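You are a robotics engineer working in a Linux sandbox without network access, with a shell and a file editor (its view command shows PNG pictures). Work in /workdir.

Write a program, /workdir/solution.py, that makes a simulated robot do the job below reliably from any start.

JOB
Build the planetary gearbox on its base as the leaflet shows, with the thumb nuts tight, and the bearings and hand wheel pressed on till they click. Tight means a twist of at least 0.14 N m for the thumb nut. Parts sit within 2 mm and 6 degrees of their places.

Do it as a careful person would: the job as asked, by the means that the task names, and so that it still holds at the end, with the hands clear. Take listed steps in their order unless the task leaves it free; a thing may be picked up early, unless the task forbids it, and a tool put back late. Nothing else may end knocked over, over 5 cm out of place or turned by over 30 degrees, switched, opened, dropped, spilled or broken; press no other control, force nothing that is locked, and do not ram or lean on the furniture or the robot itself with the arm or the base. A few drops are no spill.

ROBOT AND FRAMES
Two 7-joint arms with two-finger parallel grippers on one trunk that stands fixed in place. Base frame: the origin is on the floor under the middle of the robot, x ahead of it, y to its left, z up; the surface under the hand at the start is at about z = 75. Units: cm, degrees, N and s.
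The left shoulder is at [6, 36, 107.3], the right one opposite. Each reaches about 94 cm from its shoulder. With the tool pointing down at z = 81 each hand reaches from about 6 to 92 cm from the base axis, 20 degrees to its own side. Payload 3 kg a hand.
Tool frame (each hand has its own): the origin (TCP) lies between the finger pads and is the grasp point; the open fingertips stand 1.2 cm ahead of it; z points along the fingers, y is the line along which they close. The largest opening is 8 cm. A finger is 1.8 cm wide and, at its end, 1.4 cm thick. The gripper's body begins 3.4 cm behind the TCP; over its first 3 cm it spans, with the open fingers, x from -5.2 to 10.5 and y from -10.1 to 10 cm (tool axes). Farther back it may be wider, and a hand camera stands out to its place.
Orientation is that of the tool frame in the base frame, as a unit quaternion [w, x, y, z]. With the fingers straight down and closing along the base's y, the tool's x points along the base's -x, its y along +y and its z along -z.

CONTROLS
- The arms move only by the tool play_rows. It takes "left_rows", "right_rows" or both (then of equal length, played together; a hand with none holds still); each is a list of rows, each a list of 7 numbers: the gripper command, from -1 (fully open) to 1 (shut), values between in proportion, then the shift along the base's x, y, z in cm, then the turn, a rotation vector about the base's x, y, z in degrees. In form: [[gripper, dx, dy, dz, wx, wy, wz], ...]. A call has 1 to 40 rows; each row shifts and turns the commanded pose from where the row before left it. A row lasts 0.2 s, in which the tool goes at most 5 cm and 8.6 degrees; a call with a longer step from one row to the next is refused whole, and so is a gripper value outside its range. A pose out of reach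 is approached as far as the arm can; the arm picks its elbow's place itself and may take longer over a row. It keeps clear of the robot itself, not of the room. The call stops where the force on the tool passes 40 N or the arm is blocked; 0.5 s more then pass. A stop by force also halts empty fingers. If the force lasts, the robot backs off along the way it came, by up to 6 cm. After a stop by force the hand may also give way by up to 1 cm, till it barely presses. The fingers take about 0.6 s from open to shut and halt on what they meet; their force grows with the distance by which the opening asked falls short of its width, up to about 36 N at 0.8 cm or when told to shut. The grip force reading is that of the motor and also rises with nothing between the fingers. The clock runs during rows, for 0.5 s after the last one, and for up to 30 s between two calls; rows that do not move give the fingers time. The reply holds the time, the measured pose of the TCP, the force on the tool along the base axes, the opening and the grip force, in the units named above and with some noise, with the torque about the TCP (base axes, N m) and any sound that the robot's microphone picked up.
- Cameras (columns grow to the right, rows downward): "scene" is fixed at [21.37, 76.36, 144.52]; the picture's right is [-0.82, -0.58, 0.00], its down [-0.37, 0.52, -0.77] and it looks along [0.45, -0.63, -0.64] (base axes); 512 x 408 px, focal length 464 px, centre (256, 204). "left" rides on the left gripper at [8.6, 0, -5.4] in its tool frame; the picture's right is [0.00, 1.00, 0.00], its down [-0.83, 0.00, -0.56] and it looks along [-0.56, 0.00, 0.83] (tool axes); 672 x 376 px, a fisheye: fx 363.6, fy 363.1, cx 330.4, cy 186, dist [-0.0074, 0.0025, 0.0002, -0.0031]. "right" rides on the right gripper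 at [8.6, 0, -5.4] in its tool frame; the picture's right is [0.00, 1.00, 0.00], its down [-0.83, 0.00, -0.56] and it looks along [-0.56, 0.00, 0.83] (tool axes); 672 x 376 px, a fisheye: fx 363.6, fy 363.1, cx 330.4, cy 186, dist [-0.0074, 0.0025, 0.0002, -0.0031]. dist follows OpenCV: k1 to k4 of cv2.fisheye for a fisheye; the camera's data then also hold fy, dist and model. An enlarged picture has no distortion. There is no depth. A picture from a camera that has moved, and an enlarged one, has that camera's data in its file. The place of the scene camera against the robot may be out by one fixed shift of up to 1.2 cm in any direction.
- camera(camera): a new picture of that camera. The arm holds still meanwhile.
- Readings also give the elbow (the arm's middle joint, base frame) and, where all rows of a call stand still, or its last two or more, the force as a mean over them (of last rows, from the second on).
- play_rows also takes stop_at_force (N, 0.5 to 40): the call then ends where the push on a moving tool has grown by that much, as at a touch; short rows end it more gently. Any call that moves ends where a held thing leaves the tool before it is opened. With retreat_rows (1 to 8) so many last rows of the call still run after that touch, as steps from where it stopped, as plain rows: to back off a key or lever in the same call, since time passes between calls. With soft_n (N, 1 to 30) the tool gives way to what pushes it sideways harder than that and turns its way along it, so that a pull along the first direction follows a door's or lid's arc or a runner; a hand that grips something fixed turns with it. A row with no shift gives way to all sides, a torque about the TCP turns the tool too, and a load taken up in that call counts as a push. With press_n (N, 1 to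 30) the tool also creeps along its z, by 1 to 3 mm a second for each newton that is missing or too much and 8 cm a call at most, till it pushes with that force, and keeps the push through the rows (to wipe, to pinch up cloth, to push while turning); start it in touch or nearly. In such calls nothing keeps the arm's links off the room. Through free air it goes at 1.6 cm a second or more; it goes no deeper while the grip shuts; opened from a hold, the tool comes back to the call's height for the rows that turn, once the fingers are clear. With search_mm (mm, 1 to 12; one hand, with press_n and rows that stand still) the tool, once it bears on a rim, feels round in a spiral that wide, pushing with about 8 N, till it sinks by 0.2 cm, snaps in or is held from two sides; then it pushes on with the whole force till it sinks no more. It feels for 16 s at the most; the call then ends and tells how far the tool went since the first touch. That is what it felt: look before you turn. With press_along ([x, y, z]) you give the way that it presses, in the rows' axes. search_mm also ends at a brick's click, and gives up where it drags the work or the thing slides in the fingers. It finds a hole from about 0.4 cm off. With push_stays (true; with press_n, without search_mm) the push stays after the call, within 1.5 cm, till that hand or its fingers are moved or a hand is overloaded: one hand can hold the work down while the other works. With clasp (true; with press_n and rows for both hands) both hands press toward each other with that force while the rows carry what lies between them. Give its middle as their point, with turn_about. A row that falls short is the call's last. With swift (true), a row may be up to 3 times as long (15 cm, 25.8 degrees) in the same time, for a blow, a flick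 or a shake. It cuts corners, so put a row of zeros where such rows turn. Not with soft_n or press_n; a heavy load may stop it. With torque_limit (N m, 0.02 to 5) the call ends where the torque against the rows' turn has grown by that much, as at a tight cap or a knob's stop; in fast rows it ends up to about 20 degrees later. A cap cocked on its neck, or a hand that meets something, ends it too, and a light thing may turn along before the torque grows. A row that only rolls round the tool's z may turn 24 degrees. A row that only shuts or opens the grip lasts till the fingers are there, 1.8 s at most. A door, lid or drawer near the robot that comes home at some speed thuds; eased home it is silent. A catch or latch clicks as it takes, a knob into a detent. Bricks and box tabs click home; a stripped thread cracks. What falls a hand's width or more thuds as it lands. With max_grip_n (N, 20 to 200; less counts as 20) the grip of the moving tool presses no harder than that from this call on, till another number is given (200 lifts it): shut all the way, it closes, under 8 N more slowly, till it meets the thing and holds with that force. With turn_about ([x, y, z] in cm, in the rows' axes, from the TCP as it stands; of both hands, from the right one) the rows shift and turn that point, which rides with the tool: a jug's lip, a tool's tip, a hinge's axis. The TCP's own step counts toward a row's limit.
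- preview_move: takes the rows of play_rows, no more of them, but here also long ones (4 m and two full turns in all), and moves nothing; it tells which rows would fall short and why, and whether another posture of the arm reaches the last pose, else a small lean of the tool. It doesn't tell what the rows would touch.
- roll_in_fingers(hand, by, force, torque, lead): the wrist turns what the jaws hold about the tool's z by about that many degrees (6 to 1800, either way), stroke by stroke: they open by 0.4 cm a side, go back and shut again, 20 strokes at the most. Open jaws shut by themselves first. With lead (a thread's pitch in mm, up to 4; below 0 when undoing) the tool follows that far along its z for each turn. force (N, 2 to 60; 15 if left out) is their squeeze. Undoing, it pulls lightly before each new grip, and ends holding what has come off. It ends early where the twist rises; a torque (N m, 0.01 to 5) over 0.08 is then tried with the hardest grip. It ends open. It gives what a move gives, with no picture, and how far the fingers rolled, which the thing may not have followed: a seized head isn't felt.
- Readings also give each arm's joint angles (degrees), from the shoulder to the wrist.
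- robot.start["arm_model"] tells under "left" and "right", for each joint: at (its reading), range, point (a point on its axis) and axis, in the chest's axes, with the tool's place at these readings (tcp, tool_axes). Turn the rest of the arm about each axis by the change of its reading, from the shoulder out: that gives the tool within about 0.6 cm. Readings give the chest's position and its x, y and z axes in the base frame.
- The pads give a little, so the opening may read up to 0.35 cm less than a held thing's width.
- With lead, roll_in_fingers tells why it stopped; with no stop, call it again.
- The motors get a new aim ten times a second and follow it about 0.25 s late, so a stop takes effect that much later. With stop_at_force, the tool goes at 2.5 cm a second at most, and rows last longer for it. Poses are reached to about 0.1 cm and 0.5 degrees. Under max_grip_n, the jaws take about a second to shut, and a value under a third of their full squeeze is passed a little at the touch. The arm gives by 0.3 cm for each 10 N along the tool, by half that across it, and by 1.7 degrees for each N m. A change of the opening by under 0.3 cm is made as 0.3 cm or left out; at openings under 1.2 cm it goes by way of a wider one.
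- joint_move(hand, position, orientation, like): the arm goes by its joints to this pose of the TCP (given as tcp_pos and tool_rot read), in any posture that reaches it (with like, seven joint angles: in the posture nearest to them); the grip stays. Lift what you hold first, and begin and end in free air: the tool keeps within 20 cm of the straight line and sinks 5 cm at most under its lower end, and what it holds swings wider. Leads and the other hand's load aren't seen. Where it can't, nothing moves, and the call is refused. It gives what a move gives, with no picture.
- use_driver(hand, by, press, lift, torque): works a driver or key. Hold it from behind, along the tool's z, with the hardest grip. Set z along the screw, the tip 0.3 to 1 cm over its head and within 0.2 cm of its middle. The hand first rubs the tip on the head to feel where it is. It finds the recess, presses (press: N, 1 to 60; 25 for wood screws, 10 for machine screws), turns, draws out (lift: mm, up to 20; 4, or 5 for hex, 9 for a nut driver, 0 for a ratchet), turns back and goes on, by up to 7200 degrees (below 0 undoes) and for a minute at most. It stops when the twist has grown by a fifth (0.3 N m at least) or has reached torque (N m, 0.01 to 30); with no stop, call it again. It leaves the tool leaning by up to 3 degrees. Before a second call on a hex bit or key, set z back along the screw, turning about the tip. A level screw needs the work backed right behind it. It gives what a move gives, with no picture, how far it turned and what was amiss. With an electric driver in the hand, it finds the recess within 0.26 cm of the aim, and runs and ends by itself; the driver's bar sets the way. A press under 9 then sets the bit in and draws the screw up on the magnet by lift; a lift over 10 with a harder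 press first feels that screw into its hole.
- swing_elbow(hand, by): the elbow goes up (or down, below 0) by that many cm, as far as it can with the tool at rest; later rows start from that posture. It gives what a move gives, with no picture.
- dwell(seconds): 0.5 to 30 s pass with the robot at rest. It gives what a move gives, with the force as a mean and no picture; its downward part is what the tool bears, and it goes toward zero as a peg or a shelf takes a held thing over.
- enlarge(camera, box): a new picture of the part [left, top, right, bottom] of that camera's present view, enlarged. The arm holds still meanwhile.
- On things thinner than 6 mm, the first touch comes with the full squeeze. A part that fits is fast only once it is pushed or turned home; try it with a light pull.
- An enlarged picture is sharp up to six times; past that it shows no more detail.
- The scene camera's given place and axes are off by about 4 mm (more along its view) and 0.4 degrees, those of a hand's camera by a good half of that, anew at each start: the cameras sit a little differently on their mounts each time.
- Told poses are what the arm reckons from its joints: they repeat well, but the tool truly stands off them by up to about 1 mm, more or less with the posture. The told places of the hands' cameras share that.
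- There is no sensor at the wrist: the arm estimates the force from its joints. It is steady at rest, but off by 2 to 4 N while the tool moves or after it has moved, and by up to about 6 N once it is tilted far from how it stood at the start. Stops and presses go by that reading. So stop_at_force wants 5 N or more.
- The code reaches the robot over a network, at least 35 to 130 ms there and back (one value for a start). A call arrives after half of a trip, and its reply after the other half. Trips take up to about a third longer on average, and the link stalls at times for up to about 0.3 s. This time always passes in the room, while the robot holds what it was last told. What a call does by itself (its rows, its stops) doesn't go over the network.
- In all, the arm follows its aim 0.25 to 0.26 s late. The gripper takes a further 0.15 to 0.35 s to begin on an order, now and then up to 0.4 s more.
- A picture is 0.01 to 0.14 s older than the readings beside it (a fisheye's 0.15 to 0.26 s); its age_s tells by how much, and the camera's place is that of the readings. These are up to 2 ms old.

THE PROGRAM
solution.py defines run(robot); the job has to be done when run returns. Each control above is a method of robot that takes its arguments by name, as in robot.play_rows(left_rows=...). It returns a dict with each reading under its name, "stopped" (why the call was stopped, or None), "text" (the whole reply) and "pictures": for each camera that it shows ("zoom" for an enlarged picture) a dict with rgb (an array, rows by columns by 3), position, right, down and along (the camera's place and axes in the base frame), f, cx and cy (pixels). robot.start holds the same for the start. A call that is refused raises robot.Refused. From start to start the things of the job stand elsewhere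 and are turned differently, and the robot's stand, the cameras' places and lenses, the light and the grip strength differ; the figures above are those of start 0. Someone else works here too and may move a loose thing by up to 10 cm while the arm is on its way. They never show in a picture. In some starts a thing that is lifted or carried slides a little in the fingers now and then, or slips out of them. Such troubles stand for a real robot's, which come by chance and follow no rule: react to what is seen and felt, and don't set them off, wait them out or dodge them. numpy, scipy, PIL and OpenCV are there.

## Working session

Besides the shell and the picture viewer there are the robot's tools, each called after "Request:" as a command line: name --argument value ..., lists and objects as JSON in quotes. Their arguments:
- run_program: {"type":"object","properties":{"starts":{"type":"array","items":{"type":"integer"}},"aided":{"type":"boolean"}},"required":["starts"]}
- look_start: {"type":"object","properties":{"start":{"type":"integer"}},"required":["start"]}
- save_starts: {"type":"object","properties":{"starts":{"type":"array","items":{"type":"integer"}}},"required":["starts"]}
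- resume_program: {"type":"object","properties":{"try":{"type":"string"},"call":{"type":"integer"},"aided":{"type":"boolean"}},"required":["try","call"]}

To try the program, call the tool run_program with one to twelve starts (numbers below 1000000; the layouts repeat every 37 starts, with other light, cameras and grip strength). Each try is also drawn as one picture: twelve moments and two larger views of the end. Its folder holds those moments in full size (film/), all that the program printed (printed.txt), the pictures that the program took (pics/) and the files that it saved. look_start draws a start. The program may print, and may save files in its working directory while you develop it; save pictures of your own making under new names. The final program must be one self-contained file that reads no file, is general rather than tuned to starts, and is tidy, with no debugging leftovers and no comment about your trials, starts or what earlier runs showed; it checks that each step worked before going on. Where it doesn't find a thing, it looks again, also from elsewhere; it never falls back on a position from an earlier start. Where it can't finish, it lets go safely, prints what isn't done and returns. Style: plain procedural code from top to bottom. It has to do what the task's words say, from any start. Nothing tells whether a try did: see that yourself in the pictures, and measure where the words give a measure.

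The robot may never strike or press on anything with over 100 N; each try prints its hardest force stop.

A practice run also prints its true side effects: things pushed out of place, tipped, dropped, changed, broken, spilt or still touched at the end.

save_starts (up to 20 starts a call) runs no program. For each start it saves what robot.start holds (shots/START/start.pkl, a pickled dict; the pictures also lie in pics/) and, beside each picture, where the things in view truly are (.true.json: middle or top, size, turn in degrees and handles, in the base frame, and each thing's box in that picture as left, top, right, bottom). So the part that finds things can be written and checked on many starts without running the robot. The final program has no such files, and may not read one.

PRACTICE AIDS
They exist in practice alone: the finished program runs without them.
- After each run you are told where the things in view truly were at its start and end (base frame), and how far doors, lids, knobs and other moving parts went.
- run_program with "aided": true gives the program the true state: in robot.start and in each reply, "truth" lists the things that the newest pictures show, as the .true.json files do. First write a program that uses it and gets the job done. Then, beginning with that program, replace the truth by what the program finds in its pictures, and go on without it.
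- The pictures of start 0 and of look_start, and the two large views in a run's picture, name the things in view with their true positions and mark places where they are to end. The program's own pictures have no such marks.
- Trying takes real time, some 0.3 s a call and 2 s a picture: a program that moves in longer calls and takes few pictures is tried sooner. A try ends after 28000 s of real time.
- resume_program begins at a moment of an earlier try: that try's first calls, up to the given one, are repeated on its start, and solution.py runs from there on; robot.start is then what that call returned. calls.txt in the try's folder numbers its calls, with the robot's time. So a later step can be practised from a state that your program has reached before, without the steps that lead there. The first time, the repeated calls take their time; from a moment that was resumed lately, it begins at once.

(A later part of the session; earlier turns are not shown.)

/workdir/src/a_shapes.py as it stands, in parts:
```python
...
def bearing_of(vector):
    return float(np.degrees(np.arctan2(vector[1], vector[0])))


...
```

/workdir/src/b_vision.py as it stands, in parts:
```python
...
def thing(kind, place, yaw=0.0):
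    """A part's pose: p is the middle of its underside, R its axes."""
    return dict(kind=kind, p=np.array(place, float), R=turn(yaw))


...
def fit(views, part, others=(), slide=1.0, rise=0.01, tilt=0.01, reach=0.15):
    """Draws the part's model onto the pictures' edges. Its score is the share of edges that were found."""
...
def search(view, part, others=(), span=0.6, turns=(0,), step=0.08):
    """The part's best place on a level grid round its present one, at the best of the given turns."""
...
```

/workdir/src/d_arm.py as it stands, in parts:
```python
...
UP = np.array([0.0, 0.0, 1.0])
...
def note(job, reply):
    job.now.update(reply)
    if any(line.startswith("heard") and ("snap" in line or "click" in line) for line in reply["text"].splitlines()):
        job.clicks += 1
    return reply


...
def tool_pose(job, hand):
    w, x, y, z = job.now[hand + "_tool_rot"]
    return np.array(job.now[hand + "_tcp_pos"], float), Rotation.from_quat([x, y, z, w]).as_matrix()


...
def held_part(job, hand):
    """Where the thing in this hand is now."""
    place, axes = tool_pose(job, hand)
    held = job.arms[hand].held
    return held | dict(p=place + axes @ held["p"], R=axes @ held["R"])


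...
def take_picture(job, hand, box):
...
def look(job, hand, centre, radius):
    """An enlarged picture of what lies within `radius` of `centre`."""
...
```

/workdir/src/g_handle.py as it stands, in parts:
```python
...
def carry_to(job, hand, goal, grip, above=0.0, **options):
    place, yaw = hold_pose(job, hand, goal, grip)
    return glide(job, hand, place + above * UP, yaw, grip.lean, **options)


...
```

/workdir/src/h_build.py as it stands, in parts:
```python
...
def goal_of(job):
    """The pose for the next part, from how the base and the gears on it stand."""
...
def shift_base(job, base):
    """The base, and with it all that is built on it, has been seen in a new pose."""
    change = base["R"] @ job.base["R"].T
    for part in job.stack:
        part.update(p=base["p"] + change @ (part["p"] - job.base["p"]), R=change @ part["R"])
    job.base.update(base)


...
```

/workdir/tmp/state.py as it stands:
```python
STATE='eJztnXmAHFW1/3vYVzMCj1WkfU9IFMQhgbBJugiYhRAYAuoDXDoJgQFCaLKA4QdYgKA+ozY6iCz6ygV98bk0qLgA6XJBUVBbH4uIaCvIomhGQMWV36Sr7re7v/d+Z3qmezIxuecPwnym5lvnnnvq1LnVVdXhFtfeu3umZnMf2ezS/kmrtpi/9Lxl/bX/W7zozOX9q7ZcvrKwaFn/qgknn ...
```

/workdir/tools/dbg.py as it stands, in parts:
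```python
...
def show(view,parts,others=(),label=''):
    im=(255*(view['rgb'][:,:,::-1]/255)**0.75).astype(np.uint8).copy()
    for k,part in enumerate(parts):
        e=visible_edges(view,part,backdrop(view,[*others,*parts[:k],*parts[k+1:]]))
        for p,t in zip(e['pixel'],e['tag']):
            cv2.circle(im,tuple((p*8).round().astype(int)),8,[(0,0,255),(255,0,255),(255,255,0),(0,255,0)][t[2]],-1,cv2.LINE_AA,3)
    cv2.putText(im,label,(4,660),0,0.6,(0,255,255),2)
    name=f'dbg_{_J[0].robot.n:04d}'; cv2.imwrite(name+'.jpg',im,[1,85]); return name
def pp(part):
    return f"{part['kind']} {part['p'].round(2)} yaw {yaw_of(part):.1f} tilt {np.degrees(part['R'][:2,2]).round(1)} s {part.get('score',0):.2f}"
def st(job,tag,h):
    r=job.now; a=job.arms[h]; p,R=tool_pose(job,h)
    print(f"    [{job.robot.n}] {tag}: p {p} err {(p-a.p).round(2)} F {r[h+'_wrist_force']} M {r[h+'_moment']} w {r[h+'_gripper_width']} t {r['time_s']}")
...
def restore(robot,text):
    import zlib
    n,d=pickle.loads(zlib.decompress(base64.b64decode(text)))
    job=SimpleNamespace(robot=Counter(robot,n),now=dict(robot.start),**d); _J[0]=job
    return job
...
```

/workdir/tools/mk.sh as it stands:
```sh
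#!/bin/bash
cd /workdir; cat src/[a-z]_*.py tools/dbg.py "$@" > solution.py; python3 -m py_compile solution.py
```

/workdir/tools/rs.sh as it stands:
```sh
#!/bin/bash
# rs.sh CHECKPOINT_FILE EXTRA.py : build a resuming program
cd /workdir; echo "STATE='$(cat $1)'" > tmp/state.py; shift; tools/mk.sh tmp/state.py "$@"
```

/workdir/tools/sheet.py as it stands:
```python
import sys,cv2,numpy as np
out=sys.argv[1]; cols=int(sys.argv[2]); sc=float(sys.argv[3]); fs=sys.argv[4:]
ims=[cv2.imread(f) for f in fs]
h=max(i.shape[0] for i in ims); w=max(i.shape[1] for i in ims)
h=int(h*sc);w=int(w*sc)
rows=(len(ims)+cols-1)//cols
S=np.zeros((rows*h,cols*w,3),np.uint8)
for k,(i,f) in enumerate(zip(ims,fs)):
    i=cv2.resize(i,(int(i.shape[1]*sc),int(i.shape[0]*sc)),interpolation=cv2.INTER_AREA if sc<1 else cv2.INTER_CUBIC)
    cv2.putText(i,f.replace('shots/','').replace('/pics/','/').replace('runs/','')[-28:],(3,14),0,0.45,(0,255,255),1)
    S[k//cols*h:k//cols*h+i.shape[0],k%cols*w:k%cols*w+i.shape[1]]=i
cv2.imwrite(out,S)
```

View /workdir/tmp/s.png

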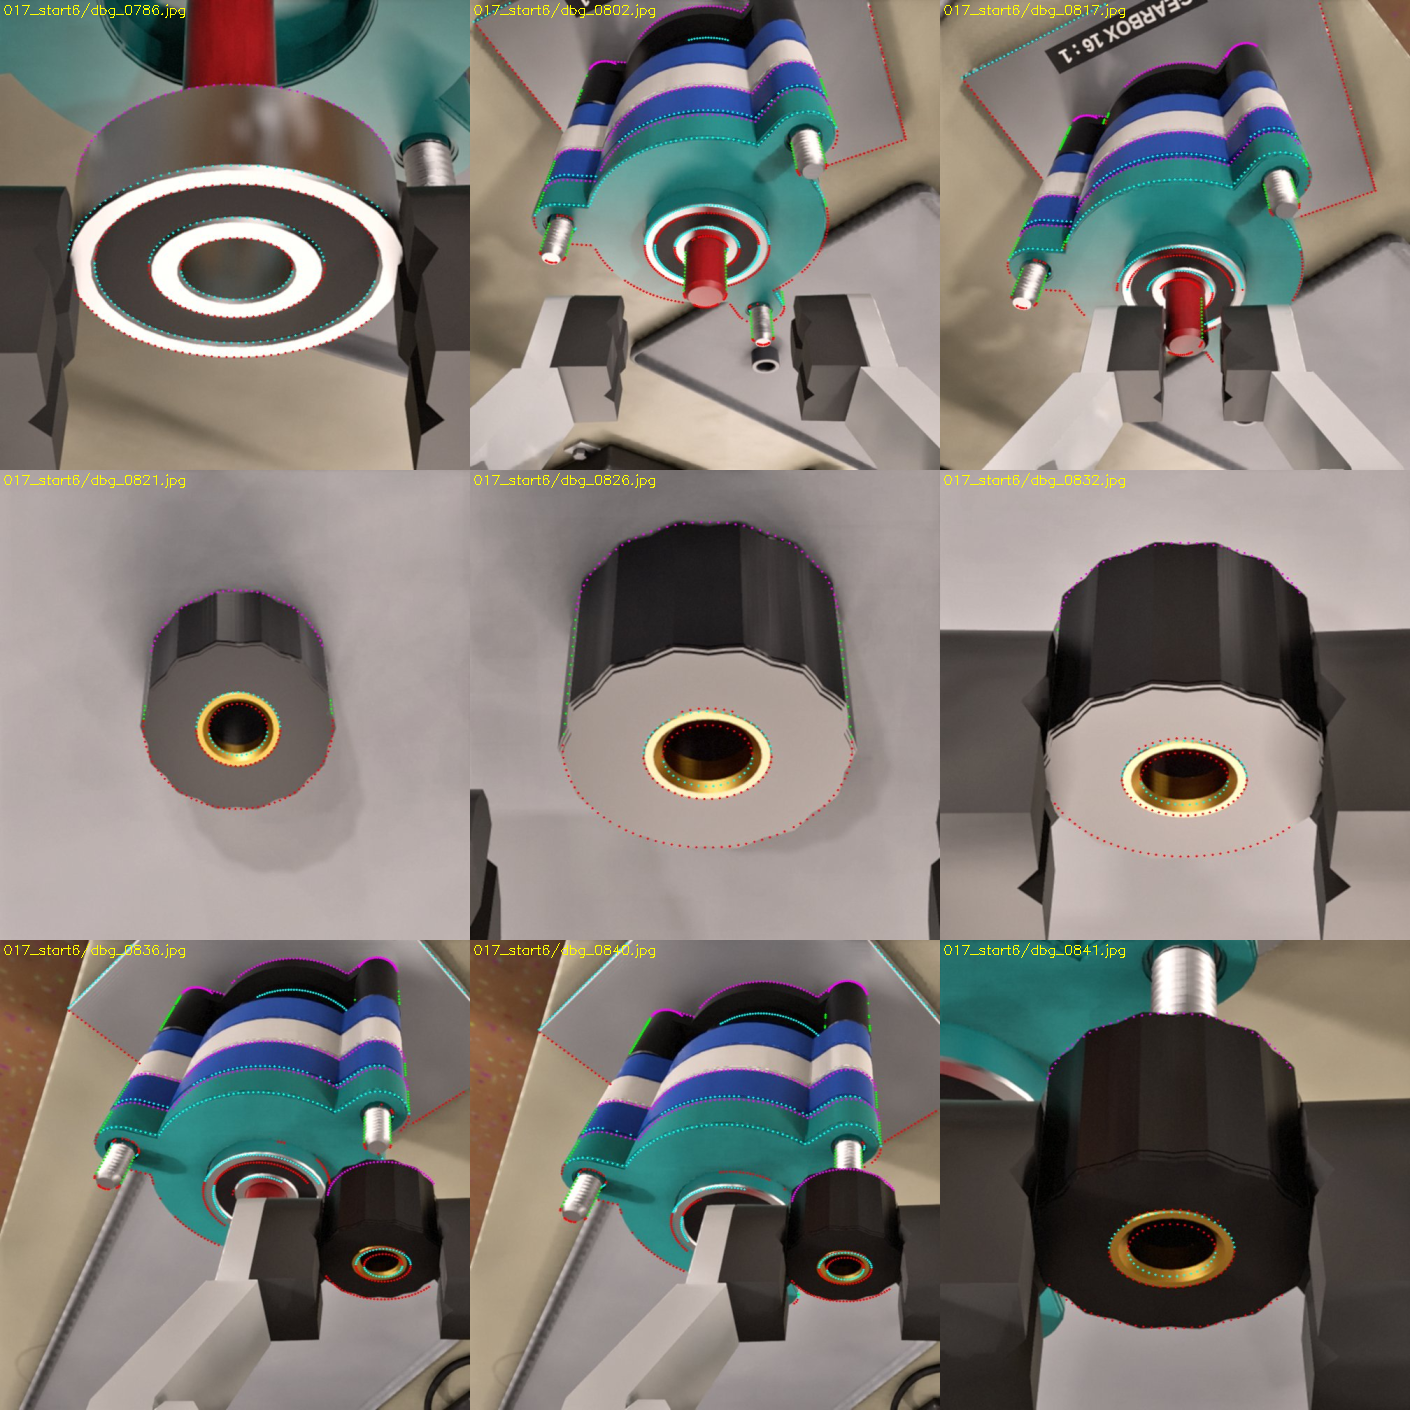

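```bash
cd /workdir && cat > tools/n1.py <<'EOF'
def run(robot):
    job=restore(robot,STATE)
    hand,goal,grip=job.dbg; arm=job.arms[hand]
    def S(tag): st(job,tag,hand); print('        nut h %.3f'%(held_part(job,hand)['p'][2]-75),'yaw',bearing_of(tool_pose(job,hand)[1][:,1])-90,'G',job.now[hand+'_grip_force'],job.now[hand+'_joint angles'])
    S('start')
    carry_to(job,hand,goal,grip,-0.3,pace=0.06,stop_at_force=6); S('touch')
    for k in range(3):
        note(job,job.robot.play_rows(left_rows=[[1,0,0,0,0,0,-10]]*4,press_n=5)); S('turn')
    for k in range(5):
        r=note(job,job.robot.roll_in_fingers(hand=hand,by=1080,lead=1.0,force=15)); S('roll')
        v=take_picture(job,hand,(200,100,460,360)); show(v,[])
        if r['stopped'] or 'twist' in r['text']: print(r['text'])
EOF
tools/rs.sh runs/017_start6/cp_nut16.txt tools/n1.py
```

```text
(no output)
```

Request:
resume_program --try "runs/017_start6" --call 850

```text
start 6: the program ran to its end; ended at 1524 s after 14 calls; force stops 0; side effects: gb nut1 is still touched; picture: runs/018_start6/film.png
truly, at the start (base frame, cm): gearbox base middle [80.5, 5.0, 79.4], turned 1.0 degrees; output carrier middle [86.2, 19.5, 76.9], turned -91.0 degrees; upper carrier middle [85.8, -11.0, 76.4], turned -90.0 degrees; planet gear middle [76.5, 25.6, 76.0], turned -91.0 degrees; planet gear middle [76.4, 21.1, 76.0], turned -74.0 degrees; planet gear middle [76.4, 16.6, 76.0], turned -57.0 degrees; ring gear middle [86.2, 30.0, 76.0], turned -91.0 degrees; planet gear middle [76.0, -8.0, 76.0], turned -90.0 degrees; planet gear middle [79.6, -24.3, 76.0], turned -26.0 degrees; planet gear middle [78.7, -19.6, 76.0], turned 7.0 degrees; ring gear middle [85.7, -21.5, 76.0], turned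 -90.0 degrees; sun gear middle [76.6, 30.1, 76.5], turned -91.0 degrees; input gear middle [81.7, -40.1, 77.1], turned -32.0 degrees; spacer ring middle [86.4, 40.5, 76.0], turned -91.0 degrees; gearbox cover middle [85.7, -32.0, 75.9], turned -90.0 degrees; large bearing middle [76.7, 34.6, 75.8], turned -91.0 degrees
truly, at the end (base frame, cm): gearbox base middle [74.0, 2.3, 79.4], turned -32.0 degrees; output carrier middle [74.0, 2.3, 78.0], turned -152.0 degrees; ring gear middle [74.3, 2.9, 79.0], turned -31.0 degrees; ring gear middle [74.3, 1.8, 81.3], turned -151.0 degrees; input gear middle [74.0, 2.3, 82.7], turned -112.0 degrees; spacer ring middle [74.3, 1.7, 80.1], turned -152.0 degrees; gearbox cover middle [74.3, 1.7, 82.4], turned -152.0 degrees; large bearing middle [74.0, 2.3, 82.8], turned 110.0 degrees; hand wheel middle [76.1, -35.4, 76.3], turned -90.0 degrees; thumb nut middle [76.8, 43.7, 76.1], turned -91.0 degrees; thumb nut middle [75.9, 5.4, 83.6], turned -176.0 degrees; thumb nut middle [78.3, -30.9, 76.1], turned 140.0 degrees; gear tray middle [82.4, 30.1, 75.6], turned -91.0 degrees; cover tray middle [81.8, -22.0, 75.4], turned -90.0 degrees; soldering iron cord middle [105.6, -12.8, 75.6]; leaflet middle [112.6, 3.5, 91.9], turned -90.0 degrees
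truly, parts that move: test fan turns from 0 (shut) to 360 (open) degrees: 0 at the start, 0 to 0 on the way, 0 at the end
, 0.0, 1.0]]
fingers rolled: 216.0
strokes: 6
stopped: it turns too hard, or the strokes slip, at about 0.35 N m
    [861] >> the grip shut on nothing | fingers rolled: 283.0 / strokes: 6 / stopped: the grip shut on nothing
    [861] roll: p [76.52  7.19 84.68] err [ 0.1   0.03 -0.5 ] F [-0.3, -1.2, -1.3] M [0.22, -0.02, 0.02] w 0.0 t 1521.1
        nut h 7.946 yaw -111.20293654841439 G 32.6 [11.4, 54.9, 16.6, 69.5, -17.7, 56.7, -80.4]
time_s: 1521.1
left_tcp_pos: [76.52, 7.19, 84.68]
left_tool_rot: [0.003, 0.825, 0.565, 0.015]
left_wrist_force: [-0.3, -1.2, -1.3]
left_mean force: [-0.31, -1.25, -1.23]
left_moment: [0.22, -0.02, 0.02]
left_gripper_width: 0.0
left_grip_force: 32.6
left_joint angles: [11.4, 54.9, 16.6, 69.5, -17.7, 56.7, -80.4]
left_elbow: [35.32, 27.7, 119.0]
right_tcp_pos: [57.94, -44.93, 104.02]
right_tool_rot: [0.002, 0.003, 1.0, 0.0]
right_wrist_force: [-0.5, -1.2, 1.3]
right_mean force: [-0.73, -1.13, 1.32]
right_moment: [0.14, -0.01, -0.03]
right_gripper_width: 3.45
right_grip_force: 0.1
right_joint angles: [6.4, -1.8, -16.0, 125.4, -0.5, 56.1, -9.0]
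right_elbow: [13.2, -37.5, 139.11]
chest position: [-0.01, -0.0, 107.29]
chest axes: [[1.0, 0.0, 0.0], [0.0, 1.0, 0.0], [0.0, 0.0, 1.0]]
fingers rolled: 283.0
strokes: 6
stopped: the grip shut on nothing
    [863] >> the jaws are shut, and hold nothing | fingers rolled: 0.0 / strokes: 0 / stopped: the jaws are shut, and hold nothing
    [863] roll: p [76.52  7.19 84.69] err [ 0.1   0.03 -0.49] F [-0.3, -1.3, -1.2] M [0.22, -0.01, 0.01] w 0.0 t 1523.3
        nut h 7.956 yaw -111.20293654841439 G 32.8 [11.4, 54.9, 16.6, 69.5, -17.7, 56.7, -80.4]
time_s: 1523.3
left_tcp_pos: [76.52, 7.19, 84.69]
left_tool_rot: [0.003, 0.825, 0.565, 0.015]
left_wrist_force: [-0.3, -1.3, -1.2]
left_mean force: [-0.3, -1.26, -1.2]
left_moment: [0.22, -0.01, 0.01]
left_gripper_width: 0.0
left_grip_force: 32.8
left_joint angles: [11.4, 54.9, 16.6, 69.5, -17.7, 56.7, -80.4]
left_elbow: [35.32, 27.7, 119.0]
right_tcp_pos: [57.94, -44.93, 104.02]
right_tool_rot: [0.002, 0.003, 1.0, 0.0]
right_wrist_force: [-0.7, -1.2, 1.2]
right_mean force: [-0.72, -1.14, 1.31]
right_moment: [0.13, -0.03, -0.04]
right_gripper_width: 3.45
right_grip_force: 0.2
right_joint angles: [6.4, -1.8, -16.0, 125.4, -0.6, 56.1, -9.0]
right_elbow: [13.2, -37.5, 139.11]
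chest position: [-0.01, -0.0, 107.29]
chest axes: [[1.0, 0.0, 0.0], [0.0, 1.0, 0.0], [0.0, 0.0, 1.0]]
fingers rolled: 0.0
strokes: 0
stopped: the jaws are shut, and hold nothing
```

```bash
cd /workdir && grep -v '^left_\|^right_\|^chest\|^time_s' runs/018_start6/printed.txt | cut -c1-260; python3 tools/sheet.py tmp/s.png 3 0.7 $(ls runs/018_start6/dbg_*.jpg)
```

```text
    [850] start: p [76.42  7.22 85.89] err [-0.01  0.01 -0.02] F [-1.5, -2.5, 0.3] M [0.2, -0.12, -0.01] w 1.99 t 1286.6
        nut h 9.154 yaw -60.00040171699843 G 42.2 [2.0, 58.8, 32.4, 66.3, -30.7, 63.6, -24.7]
    [851] touch: p [76.41  7.17 85.19] err [-0.01  0.01  0.01] F [-0.2, -2.3, 2.3] M [0.31, -0.2, -0.02] w 1.99 t 1289.8
        nut h 8.454 yaw -60.00140593916781 G 42.0 [2.0, 59.0, 32.1, 67.1, -31.1, 62.0, -24.3]
    [852] turn: p [76.41  7.17 85.18] err [-0.01  0.01  0.  ] F [-4.2, -2.8, 6.5] M [0.25, -0.22, -0.05] w 1.99 t 1291.2
        nut h 8.444 yaw -100.13949101716021 G 42.0 [-0.6, 60.7, 36.9, 66.6, -35.9, 63.5, -62.7]
    [853] turn: p [76.41  7.17 85.17] err [-0.01  0.01 -0.01] F [-2.7, -1.4, 3.9] M [0.28, -0.21, 0.05] w 1.99 t 1292.6
        nut h 8.434 yaw -140.2297064543911 G 42.0 [-2.9, 62.4, 41.3, 66.4, -40.4, 64.8, -101.1]
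    [854] turn: p [76.41  7.18 85.16] err [-0.01  0.02 -0.02] F [-3.0, -1.9, 4.0] M [0.45, -0.28, 0.03] w 1.99 t 1294.0
        nut h 8.424 yaw -180.0 G 41.5 [-4.9, 64.3, 45.5, 66.0, -44.4, 66.4, -139.7]
    [855] >> None | fingers rolled: 950.0 / strokes: 6
    [855] roll: p [76.43  7.17 85.02] err [ 0.01  0.01 -0.16] F [-2.8, -1.9, -0.8] M [0.25, -0.37, 0.16] w 3.27 t 1356.2
        nut h 8.284 yaw -230.30888374057156 G 0.0 [-0.6, 60.4, 36.5, 67.5, -36.2, 62.4, -192.4]
    [857] >> None | fingers rolled: 900.0 / strokes: 6
    [857] roll: p [76.41  7.22 84.91] err [-0.01  0.06 -0.27] F [-2.7, -2.8, 0.8] M [0.58, -0.45, 0.12] w 3.34 t 1418.6
        nut h 8.174 yaw -230.41373628222408 G 0.0 [0.0, 59.9, 35.1, 67.7, -34.3, 61.9, -193.4]
    [859] >> it turns too hard, or the strokes slip, at about 0.35 N m | fingers rolled: 216.0 / strokes: 6 / stopped: it turns too hard, or the strokes slip, at about 0.35 N m
    [859] roll: p [76.45  7.19 84.86] err [ 0.03  0.03 -0.32] F [-1.5, -1.9, -0.5] M [0.23, -0.19, 0.04] w 3.23 t 1468.9
        nut h 8.124 yaw 34.07488902598425 G 0.0 [27.6, 53.7, -7.8, 69.6, 6.9, 56.2, 53.3]
fingers rolled: 216.0
strokes: 6
stopped: it turns too hard, or the strokes slip, at about 0.35 N m
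    [861] >> the grip shut on nothing | fingers rolled: 283.0 / strokes: 6 / stopped: the grip shut on nothing
    [861] roll: p [76.52  7.19 84.68] err [ 0.1   0.03 -0.5 ] F [-0.3, -1.2, -1.3] M [0.22, -0.02, 0.02] w 0.0 t 1521.1
        nut h 7.946 yaw -111.20293654841439 G 32.6 [11.4, 54.9, 16.6, 69.5, -17.7, 56.7, -80.4]
fingers rolled: 283.0
strokes: 6
stopped: the grip shut on nothing
    [863] >> the jaws are shut, and hold nothing | fingers rolled: 0.0 / strokes: 0 / stopped: the jaws are shut, and hold nothing
    [863] roll: p [76.52  7.19 84.69] err [ 0.1   0.03 -0.49] F [-0.3, -1.3, -1.2] M [0.22, -0.01, 0.01] w 0.0 t 1523.3
        nut h 7.956 yaw -111.20293654841439 G 32.8 [11.4, 54.9, 16.6, 69.5, -17.7, 56.7, -80.4]
fingers rolled: 0.0
strokes: 0
stopped: the jaws are shut, and hold nothing
```

View /workdir/tmp/s.png

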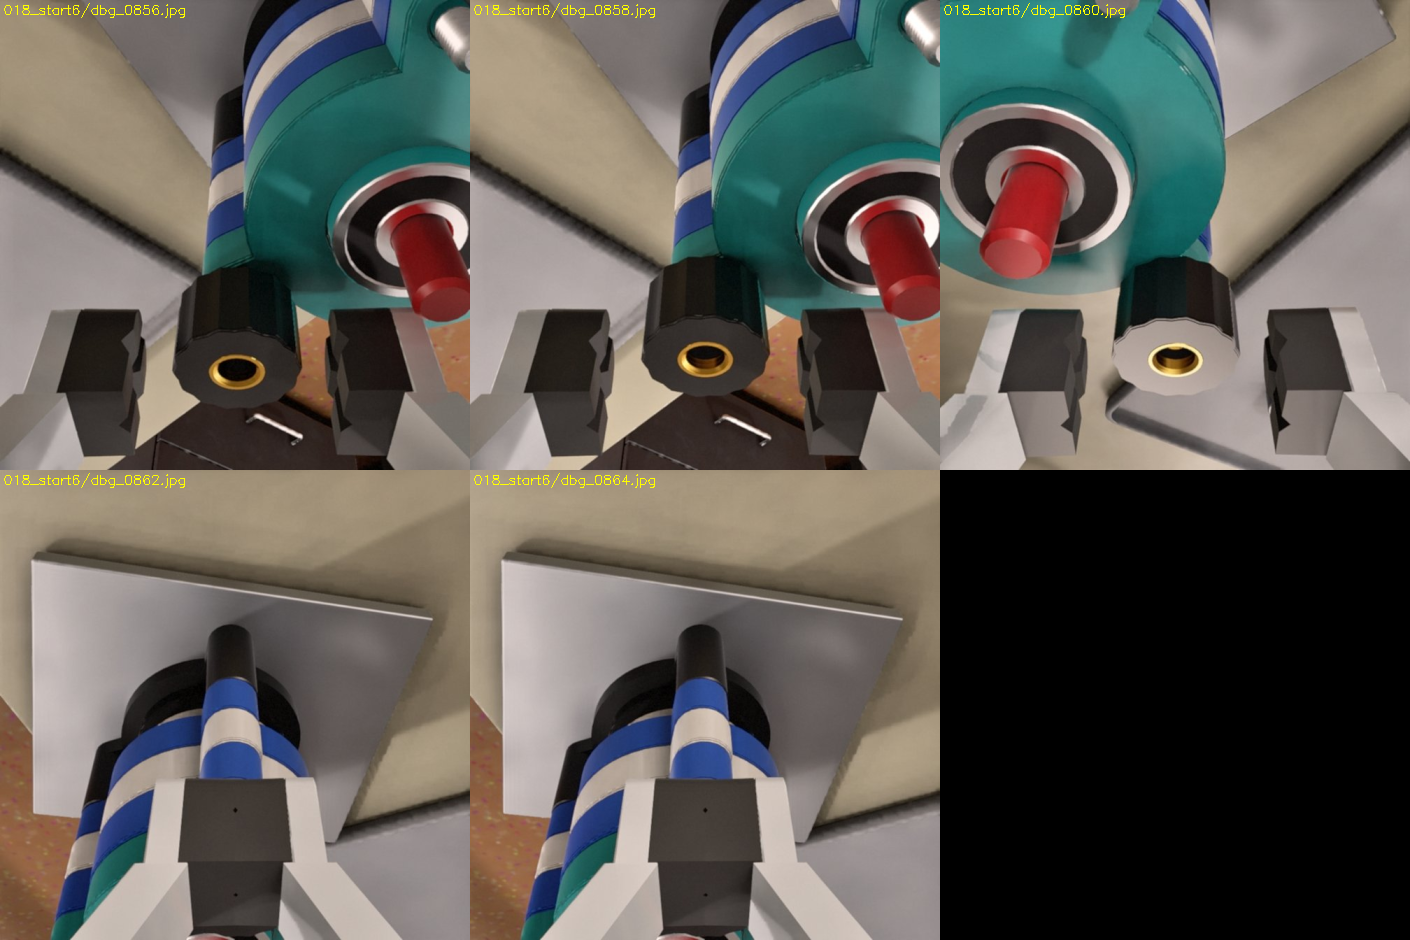

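```bash
cd /workdir && cat > tools/n2.py <<'EOF'
def run(robot):
    job=restore(robot,STATE); job.robot.n=858
    hand,goal,grip=job.dbg; arm=job.arms[hand]
    def S(tag):
        r=job.now; print(tag,job.robot.n,r[hand+'_tcp_pos'],'yaw %.1f'%(bearing_of(tool_pose(job,hand)[1][:,1])-90),'F',r[hand+'_wrist_force'],'M',r[hand+'_moment'],'w',r[hand+'_gripper_width'],'G',r[hand+'_grip_force'])
    def P(rows,**k): return note(job,job.robot.play_rows(left_rows=rows,**k))
    def B():
        v=look(job,hand,np.array([*job.base['p'][:2],80]),6); b=fit([v],search(v,job.base,job.stack,0.3,np.arange(-30,31,3)),job.stack,rise=0.1,reach=0.3); shift_base(job,b)
        n=fit([v],thing('thumb nut',goal_of(job)['p']-0.75*UP),[job.base,*job.stack],slide=0.05,rise=0.5,reach=0.3)
        print(pp(b),pp(n),show(v,[b,n],job.stack))
    P([[0.2,0,0,0,0,0,0]]*2); S('start'); B()
    P([[0.2,0,0,0,0,0,22]]*12+[[0.2,0,0,-0.2,0,0,0]]); S('back')
    P([[1,0,0,0,0,0,0]]*3); S('shut')
    P([[1,0,0,0,0,0,0]]*4,press_n=15); S('press')
    for k in range(26):
        P([[1,0,0,0,0,0,-4]]*2,press_n=15); S('turn')
        if job.now[hand+'_moment'][2]>0.45: break
    P([[0.2,0,0,0,0,0,0]]*3); S('open'); B()
EOF
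tools/rs.sh runs/017_start6/cp_nut16.txt tools/n2.py
```

```text
(no output)
```

Request:
resume_program --try "runs/018_start6" --call 858

```text
start 6: the program ran to its end; ended at 1456 s after 33 calls; force stops 0; side effects: gb bearing1 is still touched; picture: runs/019_start6/film.png
truly, at the start (base frame, cm): gearbox base middle [80.5, 5.0, 79.4], turned 1.0 degrees; output carrier middle [86.2, 19.5, 76.9], turned -91.0 degrees; upper carrier middle [85.8, -11.0, 76.4], turned -90.0 degrees; planet gear middle [76.5, 25.6, 76.0], turned -91.0 degrees; planet gear middle [76.4, 21.1, 76.0], turned -74.0 degrees; planet gear middle [76.4, 16.6, 76.0], turned -57.0 degrees; ring gear middle [86.2, 30.0, 76.0], turned -91.0 degrees; planet gear middle [76.0, -8.0, 76.0], turned -90.0 degrees; planet gear middle [79.6, -24.3, 76.0], turned -26.0 degrees; planet gear middle [78.7, -19.6, 76.0], turned 7.0 degrees; ring gear middle [85.7, -21.5, 76.0], turned -90.0 degrees; sun gear middle [76.6, 30.1, 76.5], turned -91.0 degrees; input gear middle [81.7, -40.1, 77.1], turned -32.0 degrees; spacer ring middle [86.4, 40.5, 76.0], turned -91.0 degrees; gearbox cover middle [85.7, -32.0, 75.9], turned -90.0 degrees; large bearing middle [76.7, 34.6, 75.8], turned -91.0 degrees
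truly, at the end (base frame, cm): gearbox base middle [75.3, 3.9, 79.4], turned -19.0 degrees; output carrier middle [75.3, 3.9, 78.0], turned -138.0 degrees; ring gear middle [75.5, 4.5, 79.0], turned -18.0 degrees; ring gear middle [75.7, 3.4, 81.3], turned -138.0 degrees; input gear middle [75.3, 3.9, 82.7], turned -102.0 degrees; spacer ring middle [75.7, 3.4, 80.1], turned -139.0 degrees; gearbox cover middle [75.7, 3.4, 82.4], turned -139.0 degrees; large bearing middle [75.2, 3.9, 82.8], turned 124.0 degrees; hand wheel middle [76.0, -35.0, 76.3], turned -90.0 degrees; thumb nut middle [76.8, 43.7, 76.1], turned -91.0 degrees; thumb nut middle [76.4, 7.3, 83.6], turned -158.0 degrees; thumb nut middle [78.2, -30.6, 76.1], turned 139.0 degrees; gear tray middle [82.4, 30.1, 75.6], turned -91.0 degrees; cover tray middle [81.8, -21.5, 75.4], turned -90.0 degrees; soldering iron cord middle [105.6, -12.8, 75.6]; leaflet middle [112.6, 3.5, 91.9], turned -90.0 degrees
 84.71] yaw 10.2 F [-7.7, 3.3, 16.3] M [0.31, -0.28, 0.02] w 2.02 G 42.2
turn 867 [76.41, 7.28, 84.7] yaw 2.1 F [-8.4, 3.7, 15.6] M [0.27, -0.49, 0.06] w 2.02 G 42.3
turn 868 [76.41, 7.28, 84.7] yaw -6.0 F [-6.4, 1.6, 15.4] M [0.55, -0.1, -0.04] w 2.02 G 42.1
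turn 869 [76.41, 7.28, 84.69] yaw -14.2 F [-5.2, 2.0, 13.2] M [0.33, 0.05, -0.03] w 2.02 G 42.6
turn 870 [76.41, 7.28, 84.68] yaw -22.1 F [-8.1, 4.3, 15.9] M [0.27, -0.13, -0.06] w 2.02 G 42.1
turn 871 [76.41, 7.28, 84.68] yaw -29.9 F [-10.0, 2.4, 15.5] M [0.31, -0.28, -0.09] w 2.02 G 42.4
turn 872 [76.41, 7.27, 84.67] yaw -38.0 F [-8.1, 3.7, 15.2] M [0.28, -0.02, 0.14] w 2.02 G 42.0
turn 873 [76.41, 7.27, 84.66] yaw -46.2 F [-7.7, 1.8, 15.5] M [0.43, -0.27, 0.1] w 2.02 G 42.2
turn 874 [76.4, 7.27, 84.66] yaw -53.9 F [-10.5, 2.0, 15.1] M [0.12, -0.36, 0.05] w 2.02 G 42.1
turn 875 [76.39, 7.26, 84.66] yaw -62.3 F [-9.4, 2.5, 16.0] M [0.3, -0.09, 0.07] w 2.02 G 41.8
turn 876 [76.39, 7.26, 84.65] yaw -70.2 F [-8.3, 2.4, 14.6] M [0.25, -0.12, 0.2] w 2.02 G 41.9
turn 877 [76.39, 7.26, 84.64] yaw -78.1 F [-8.2, 2.3, 14.0] M [0.03, 0.0, 0.05] w 2.04 G 41.9
turn 878 [76.39, 7.26, 84.64] yaw -86.0 F [-11.0, 2.8, 16.4] M [0.31, -0.08, 0.09] w 2.02 G 41.9
turn 879 [76.39, 7.26, 84.63] yaw -94.0 F [-6.3, 2.5, 15.3] M [0.11, 0.17, 0.03] w 2.04 G 41.7
turn 880 [76.39, 7.26, 84.63] yaw -102.0 F [-6.2, 0.3, 15.1] M [0.27, -0.06, 0.05] w 2.04 G 42.1
turn 881 [76.39, 7.26, 84.62] yaw -109.9 F [-7.9, 0.8, 15.3] M [0.44, 0.07, 0.05] w 2.04 G 42.2
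turn 882 [76.38, 7.26, 84.62] yaw -118.2 F [-8.3, 0.1, 15.3] M [0.39, -0.17, 0.17] w 2.04 G 42.0
turn 883 [76.38, 7.26, 84.61] yaw -126.0 F [-7.8, 0.4, 14.0] M [0.47, -0.12, -0.03] w 2.04 G 42.1
turn 884 [76.38, 7.27, 84.61] yaw -133.9 F [-9.9, 1.0, 15.3] M [0.4, -0.24, 0.1] w 2.02 G 42.2
turn 885 [76.37, 7.26, 84.61] yaw -141.8 F [-10.4, 2.6, 15.2] M [0.24, -0.06, 0.21] w 2.02 G 41.7
turn 886 [76.38, 7.27, 84.6] yaw -150.0 F [-8.5, 1.6, 13.4] M [0.31, -0.15, 0.16] w 2.04 G 42.0
turn 887 [76.37, 7.27, 84.59] yaw -157.7 F [-7.9, 1.8, 15.6] M [0.38, -0.04, 0.29] w 2.02 G 42.0
turn 888 [76.38, 7.27, 84.58] yaw -165.6 F [-6.6, 2.9, 14.6] M [0.1, -0.11, 0.33] w 2.04 G 42.2
turn 889 [76.43, 7.27, 84.51] yaw -173.6 F [-7.5, 2.6, 15.7] M [0.32, -0.1, 0.23] w 2.07 G 41.2
open 890 [76.42, 7.27, 84.51] yaw -173.6 F [-1.8, -1.8, 0.6] M [0.36, -0.16, -0.06] w 3.17 G 0.0
base [75.29  3.91 74.99] yaw 71.4 tilt [ 0. -0.] s 0.70 thumb nut [76.43  7.33 82.87] yaw 0.0 tilt [0. 0.] s 0.71 dbg_0891
```

```bash
cd /workdir && head -9 runs/019_start6/printed.txt | cut -c1-200; python3 tools/sheet.py tmp/s.png 2 0.9 $(ls runs/019_start6/dbg_*.jpg)
```

```text
start 859 [76.42, 7.22, 84.91] yaw -230.4 F [-2.7, -2.8, 0.7] M [0.59, -0.45, 0.13] w 3.34 G 0.1
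base [75.22  3.86 74.95] yaw 70.5 tilt [-0. -0.] s 0.76 thumb nut [76.43  7.25 82.91] yaw 0.0 tilt [ 0. -0.] s 0.74 dbg_0860
back 861 [76.39, 7.28, 84.71] yaw 33.8 F [0.4, -1.4, -1.3] M [0.06, 0.15, 0.15] w 3.34 G 0.0
shut 862 [76.41, 7.3, 84.73] yaw 33.7 F [1.4, -2.0, -1.2] M [0.11, 0.12, 0.08] w 2.02 G 42.0
press 863 [76.4, 7.29, 84.73] yaw 33.8 F [-4.2, 1.9, 14.7] M [0.29, 0.28, 0.11] w 2.02 G 42.1
turn 864 [76.4, 7.29, 84.72] yaw 26.0 F [-8.7, 4.3, 15.7] M [0.33, -0.27, 0.15] w 2.02 G 42.2
turn 865 [76.41, 7.29, 84.71] yaw 17.8 F [-9.4, 2.6, 15.4] M [0.42, -0.19, 0.09] w 2.02 G 42.2
turn 866 [76.41, 7.29, 84.71] yaw 10.2 F [-7.7, 3.3, 16.3] M [0.31, -0.28, 0.02] w 2.02 G 42.2
turn 867 [76.41, 7.28, 84.7] yaw 2.1 F [-8.4, 3.7, 15.6] M [0.27, -0.49, 0.06] w 2.02 G 42.3
```

View /workdir/tmp/s.png

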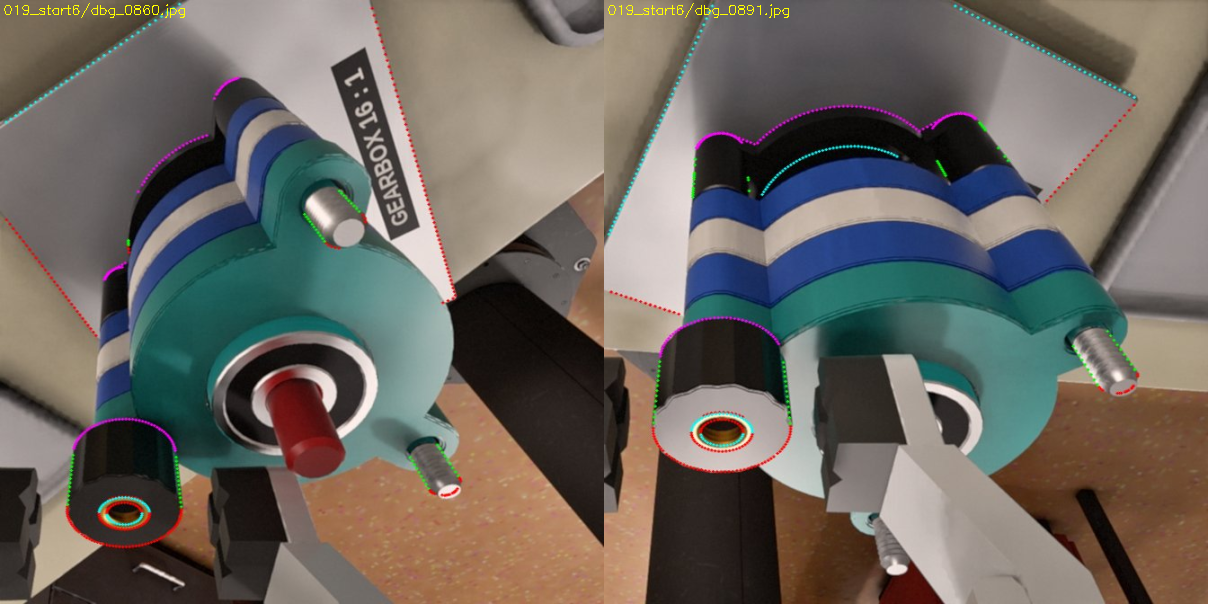

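```bash
cd /workdir && cat > tools/n3.py <<'EOF'
def run(robot):
    job=restore(robot,STATE); job.robot.n=858
    hand,goal,grip=job.dbg; arm=job.arms[hand]
    def S(tag):
        r=job.now; print(tag,job.robot.n,r[hand+'_tcp_pos'],'yaw %.1f'%(bearing_of(tool_pose(job,hand)[1][:,1])-90),'F',r[hand+'_wrist_force'],'M',r[hand+'_moment'][2],'w',r[hand+'_gripper_width'],'G',r[hand+'_grip_force'],r['time_s'])
    def P(rows,**k): return note(job,job.robot.play_rows(left_rows=rows,**k))
    def B():
        v=look(job,hand,np.array([*job.base['p'][:2],80]),6); b=fit([v],search(v,job.base,job.stack,0.8,np.arange(-30,31,3)),job.stack,rise=0.1,reach=0.3); shift_base(job,b)
        n=fit([v],thing('thumb nut',goal_of(job)['p']-0.75*UP),[job.base,*job.stack],slide=0.05,rise=0.5,reach=0.3)
        print(pp(b),pp(n),show(v,[b,n],job.stack))
    note(job,job.robot.roll_in_fingers(hand=hand,by=1080,lead=1.0,force=15,torque=0.25)); S('roll'); B()
    y=bearing_of(tool_pose(job,hand)[1][:,1])-90
    P([[0.2,0,0,0,0,0,(0-y)/12]]*12); S('back')
    P([[1,0,0,0,0,0,0]]*3); S('shut')
    P([[1,0,0,-0.1,0,0,0]]*2); S('press')
    for k in range(12):
        P([[1,0,0,-0.01,0,0,-3]]*2); S('turn')
    P([[0.2,0,0,0,0,0,0]]*3); S('open'); B()
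EOF
tools/rs.sh runs/017_start6/cp_nut16.txt tools/n3.py
```

```text
(no output)
```

Request:
resume_program --try "runs/018_start6" --call 858

```text
start 6: the program ran to its end; ended at 1476 s after 19 calls; force stops 0; side effects: none; picture: runs/020_start6/film.png
truly, at the start (base frame, cm): gearbox base middle [80.5, 5.0, 79.4], turned 1.0 degrees; output carrier middle [86.2, 19.5, 76.9], turned -91.0 degrees; upper carrier middle [85.8, -11.0, 76.4], turned -90.0 degrees; planet gear middle [76.5, 25.6, 76.0], turned -91.0 degrees; planet gear middle [76.4, 21.1, 76.0], turned -74.0 degrees; planet gear middle [76.4, 16.6, 76.0], turned -57.0 degrees; ring gear middle [86.2, 30.0, 76.0], turned -91.0 degrees; planet gear middle [76.0, -8.0, 76.0], turned -90.0 degrees; planet gear middle [79.6, -24.3, 76.0], turned -26.0 degrees; planet gear middle [78.7, -19.6, 76.0], turned 7.0 degrees; ring gear middle [85.7, -21.5, 76.0], turned -90.0 degrees; sun gear middle [76.6, 30.1, 76.5], turned -91.0 degrees; input gear middle [81.7, -40.1, 77.1], turned -32.0 degrees; spacer ring middle [86.4, 40.5, 76.0], turned -91.0 degrees; gearbox cover middle [85.7, -32.0, 75.9], turned -90.0 degrees; large bearing middle [76.7, 34.6, 75.8], turned -91.0 degrees
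truly, at the end (base frame, cm): gearbox base middle [75.3, 3.8, 79.4], turned -20.0 degrees; output carrier middle [75.3, 3.8, 78.0], turned -139.0 degrees; ring gear middle [75.5, 4.5, 79.0], turned -19.0 degrees; ring gear middle [75.7, 3.3, 81.3], turned -139.0 degrees; input gear middle [75.3, 3.8, 82.7], turned -103.0 degrees; spacer ring middle [75.7, 3.3, 80.1], turned -140.0 degrees; gearbox cover middle [75.7, 3.3, 82.4], turned -140.0 degrees; large bearing middle [75.2, 3.8, 82.8], turned 122.0 degrees; hand wheel middle [76.0, -35.0, 76.3], turned -90.0 degrees; thumb nut middle [76.8, 43.7, 76.1], turned -91.0 degrees; thumb nut middle [76.5, 7.2, 83.6], turned -165.0 degrees; thumb nut middle [78.2, -30.6, 76.1], turned 139.0 degrees; gear tray middle [82.4, 30.1, 75.6], turned -91.0 degrees; cover tray middle [81.8, -21.5, 75.4], turned -90.0 degrees; soldering iron cord middle [105.6, -12.8, 75.6]; leaflet middle [112.6, 3.5, 91.9], turned -90.0 degrees
    [859] >> the twist at the wrist rose to the torque asked for | fingers rolled: 210.0 / strokes: 4 / stopped: the twist at the wrist rose to the torque asked for
roll 859 [76.47, 7.15, 84.93] yaw -83.8 F [-1.1, -1.0, -0.5] M 0.12 w 3.25 G 0.1 1454.3
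base [75.27  3.91 75.03] yaw 70.3 tilt [-0. -0.] s 0.75 thumb nut [76.48  7.29 82.86] yaw 0.0 tilt [-0. -0.] s 0.77 dbg_0860
back 861 [76.48, 7.13, 84.92] yaw -0.1 F [0.0, -3.1, -1.2] M 0.07 w 3.25 G 0.2 1459.1
shut 862 [76.45, 7.18, 84.98] yaw -0.2 F [-3.0, -0.2, -0.9] M 0.04 w 2.01 G 41.6 1460.8
press 863 [76.45, 7.19, 84.98] yaw -0.2 F [-3.3, -0.9, 1.6] M -0.04 w 2.01 G 41.6 1461.8
turn 864 [76.5, 7.18, 84.96] yaw -6.0 F [-3.5, -2.7, 3.4] M 0.24 w 2.02 G 42.2 1462.8
turn 865 [76.51, 7.18, 84.96] yaw -11.7 F [1.7, -2.1, 3.3] M 0.36 w 2.02 G 42.1 1463.9
turn 866 [76.49, 7.17, 84.95] yaw -17.4 F [-2.5, -1.5, 5.9] M 0.4 w 2.01 G 42.1 1464.9
turn 867 [76.55, 7.17, 84.94] yaw -23.7 F [2.2, -2.1, 2.8] M 0.24 w 1.99 G 41.7 1465.9
turn 868 [76.46, 7.19, 84.93] yaw -29.5 F [-3.4, 0.2, 4.8] M 0.27 w 2.02 G 42.0 1466.9
turn 869 [76.51, 7.15, 84.92] yaw -35.7 F [-0.2, -2.4, 3.4] M 0.32 w 2.01 G 41.9 1468.0
turn 870 [76.53, 7.13, 84.92] yaw -41.5 F [-2.0, -1.6, 4.1] M 0.35 w 2.01 G 41.9 1469.0
turn 871 [76.47, 7.18, 84.89] yaw -47.6 F [-2.1, -1.9, 2.9] M 0.29 w 2.04 G 41.8 1470.0
turn 872 [76.51, 7.13, 84.91] yaw -53.9 F [-2.2, -1.3, 5.9] M 0.26 w 2.02 G 42.0 1471.0
turn 873 [76.51, 7.09, 84.9] yaw -59.5 F [-1.8, -0.7, 5.6] M 0.37 w 2.02 G 42.2 1472.0
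turn 874 [76.52, 7.02, 84.91] yaw -65.8 F [0.1, -2.8, 4.2] M 0.4 w 2.02 G 42.1 1473.0
turn 875 [76.51, 7.04, 84.91] yaw -72.0 F [-0.2, -1.9, 5.5] M 0.17 w 1.98 G 41.8 1474.0
open 876 [76.51, 7.04, 84.9] yaw -72.1 F [-0.8, -1.9, -0.7] M 0.12 w 3.18 G 0.1 1475.9
base [75.28  3.89 75.04] yaw 70.3 tilt [ 0. -0.] s 0.77 thumb nut [76.5   7.26 82.86] yaw 0.0 tilt [-0. -0.] s 0.79 dbg_0877
```

```bash
cd /workdir && cat runs/020_start6/printed.txt | cut -c1-250
```

```text
    [859] >> the twist at the wrist rose to the torque asked for | fingers rolled: 210.0 / strokes: 4 / stopped: the twist at the wrist rose to the torque asked for
roll 859 [76.47, 7.15, 84.93] yaw -83.8 F [-1.1, -1.0, -0.5] M 0.12 w 3.25 G 0.1 1454.3
base [75.27  3.91 75.03] yaw 70.3 tilt [-0. -0.] s 0.75 thumb nut [76.48  7.29 82.86] yaw 0.0 tilt [-0. -0.] s 0.77 dbg_0860
back 861 [76.48, 7.13, 84.92] yaw -0.1 F [0.0, -3.1, -1.2] M 0.07 w 3.25 G 0.2 1459.1
shut 862 [76.45, 7.18, 84.98] yaw -0.2 F [-3.0, -0.2, -0.9] M 0.04 w 2.01 G 41.6 1460.8
press 863 [76.45, 7.19, 84.98] yaw -0.2 F [-3.3, -0.9, 1.6] M -0.04 w 2.01 G 41.6 1461.8
turn 864 [76.5, 7.18, 84.96] yaw -6.0 F [-3.5, -2.7, 3.4] M 0.24 w 2.02 G 42.2 1462.8
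turn 865 [76.51, 7.18, 84.96] yaw -11.7 F [1.7, -2.1, 3.3] M 0.36 w 2.02 G 42.1 1463.9
turn 866 [76.49, 7.17, 84.95] yaw -17.4 F [-2.5, -1.5, 5.9] M 0.4 w 2.01 G 42.1 1464.9
turn 867 [76.55, 7.17, 84.94] yaw -23.7 F [2.2, -2.1, 2.8] M 0.24 w 1.99 G 41.7 1465.9
turn 868 [76.46, 7.19, 84.93] yaw -29.5 F [-3.4, 0.2, 4.8] M 0.27 w 2.02 G 42.0 1466.9
turn 869 [76.51, 7.15, 84.92] yaw -35.7 F [-0.2, -2.4, 3.4] M 0.32 w 2.01 G 41.9 1468.0
turn 870 [76.53, 7.13, 84.92] yaw -41.5 F [-2.0, -1.6, 4.1] M 0.35 w 2.01 G 41.9 1469.0
turn 871 [76.47, 7.18, 84.89] yaw -47.6 F [-2.1, -1.9, 2.9] M 0.29 w 2.04 G 41.8 1470.0
turn 872 [76.51, 7.13, 84.91] yaw -53.9 F [-2.2, -1.3, 5.9] M 0.26 w 2.02 G 42.0 1471.0
turn 873 [76.51, 7.09, 84.9] yaw -59.5 F [-1.8, -0.7, 5.6] M 0.37 w 2.02 G 42.2 1472.0
turn 874 [76.52, 7.02, 84.91] yaw -65.8 F [0.1, -2.8, 4.2] M 0.4 w 2.02 G 42.1 1473.0
turn 875 [76.51, 7.04, 84.91] yaw -72.0 F [-0.2, -1.9, 5.5] M 0.17 w 1.98 G 41.8 1474.0
open 876 [76.51, 7.04, 84.9] yaw -72.1 F [-0.8, -1.9, -0.7] M 0.12 w 3.18 G 0.1 1475.9
base [75.28  3.89 75.04] yaw 70.3 tilt [ 0. -0.] s 0.77 thumb nut [76.5   7.26 82.86] yaw 0.0 tilt [-0. -0.] s 0.79 dbg_0877
```

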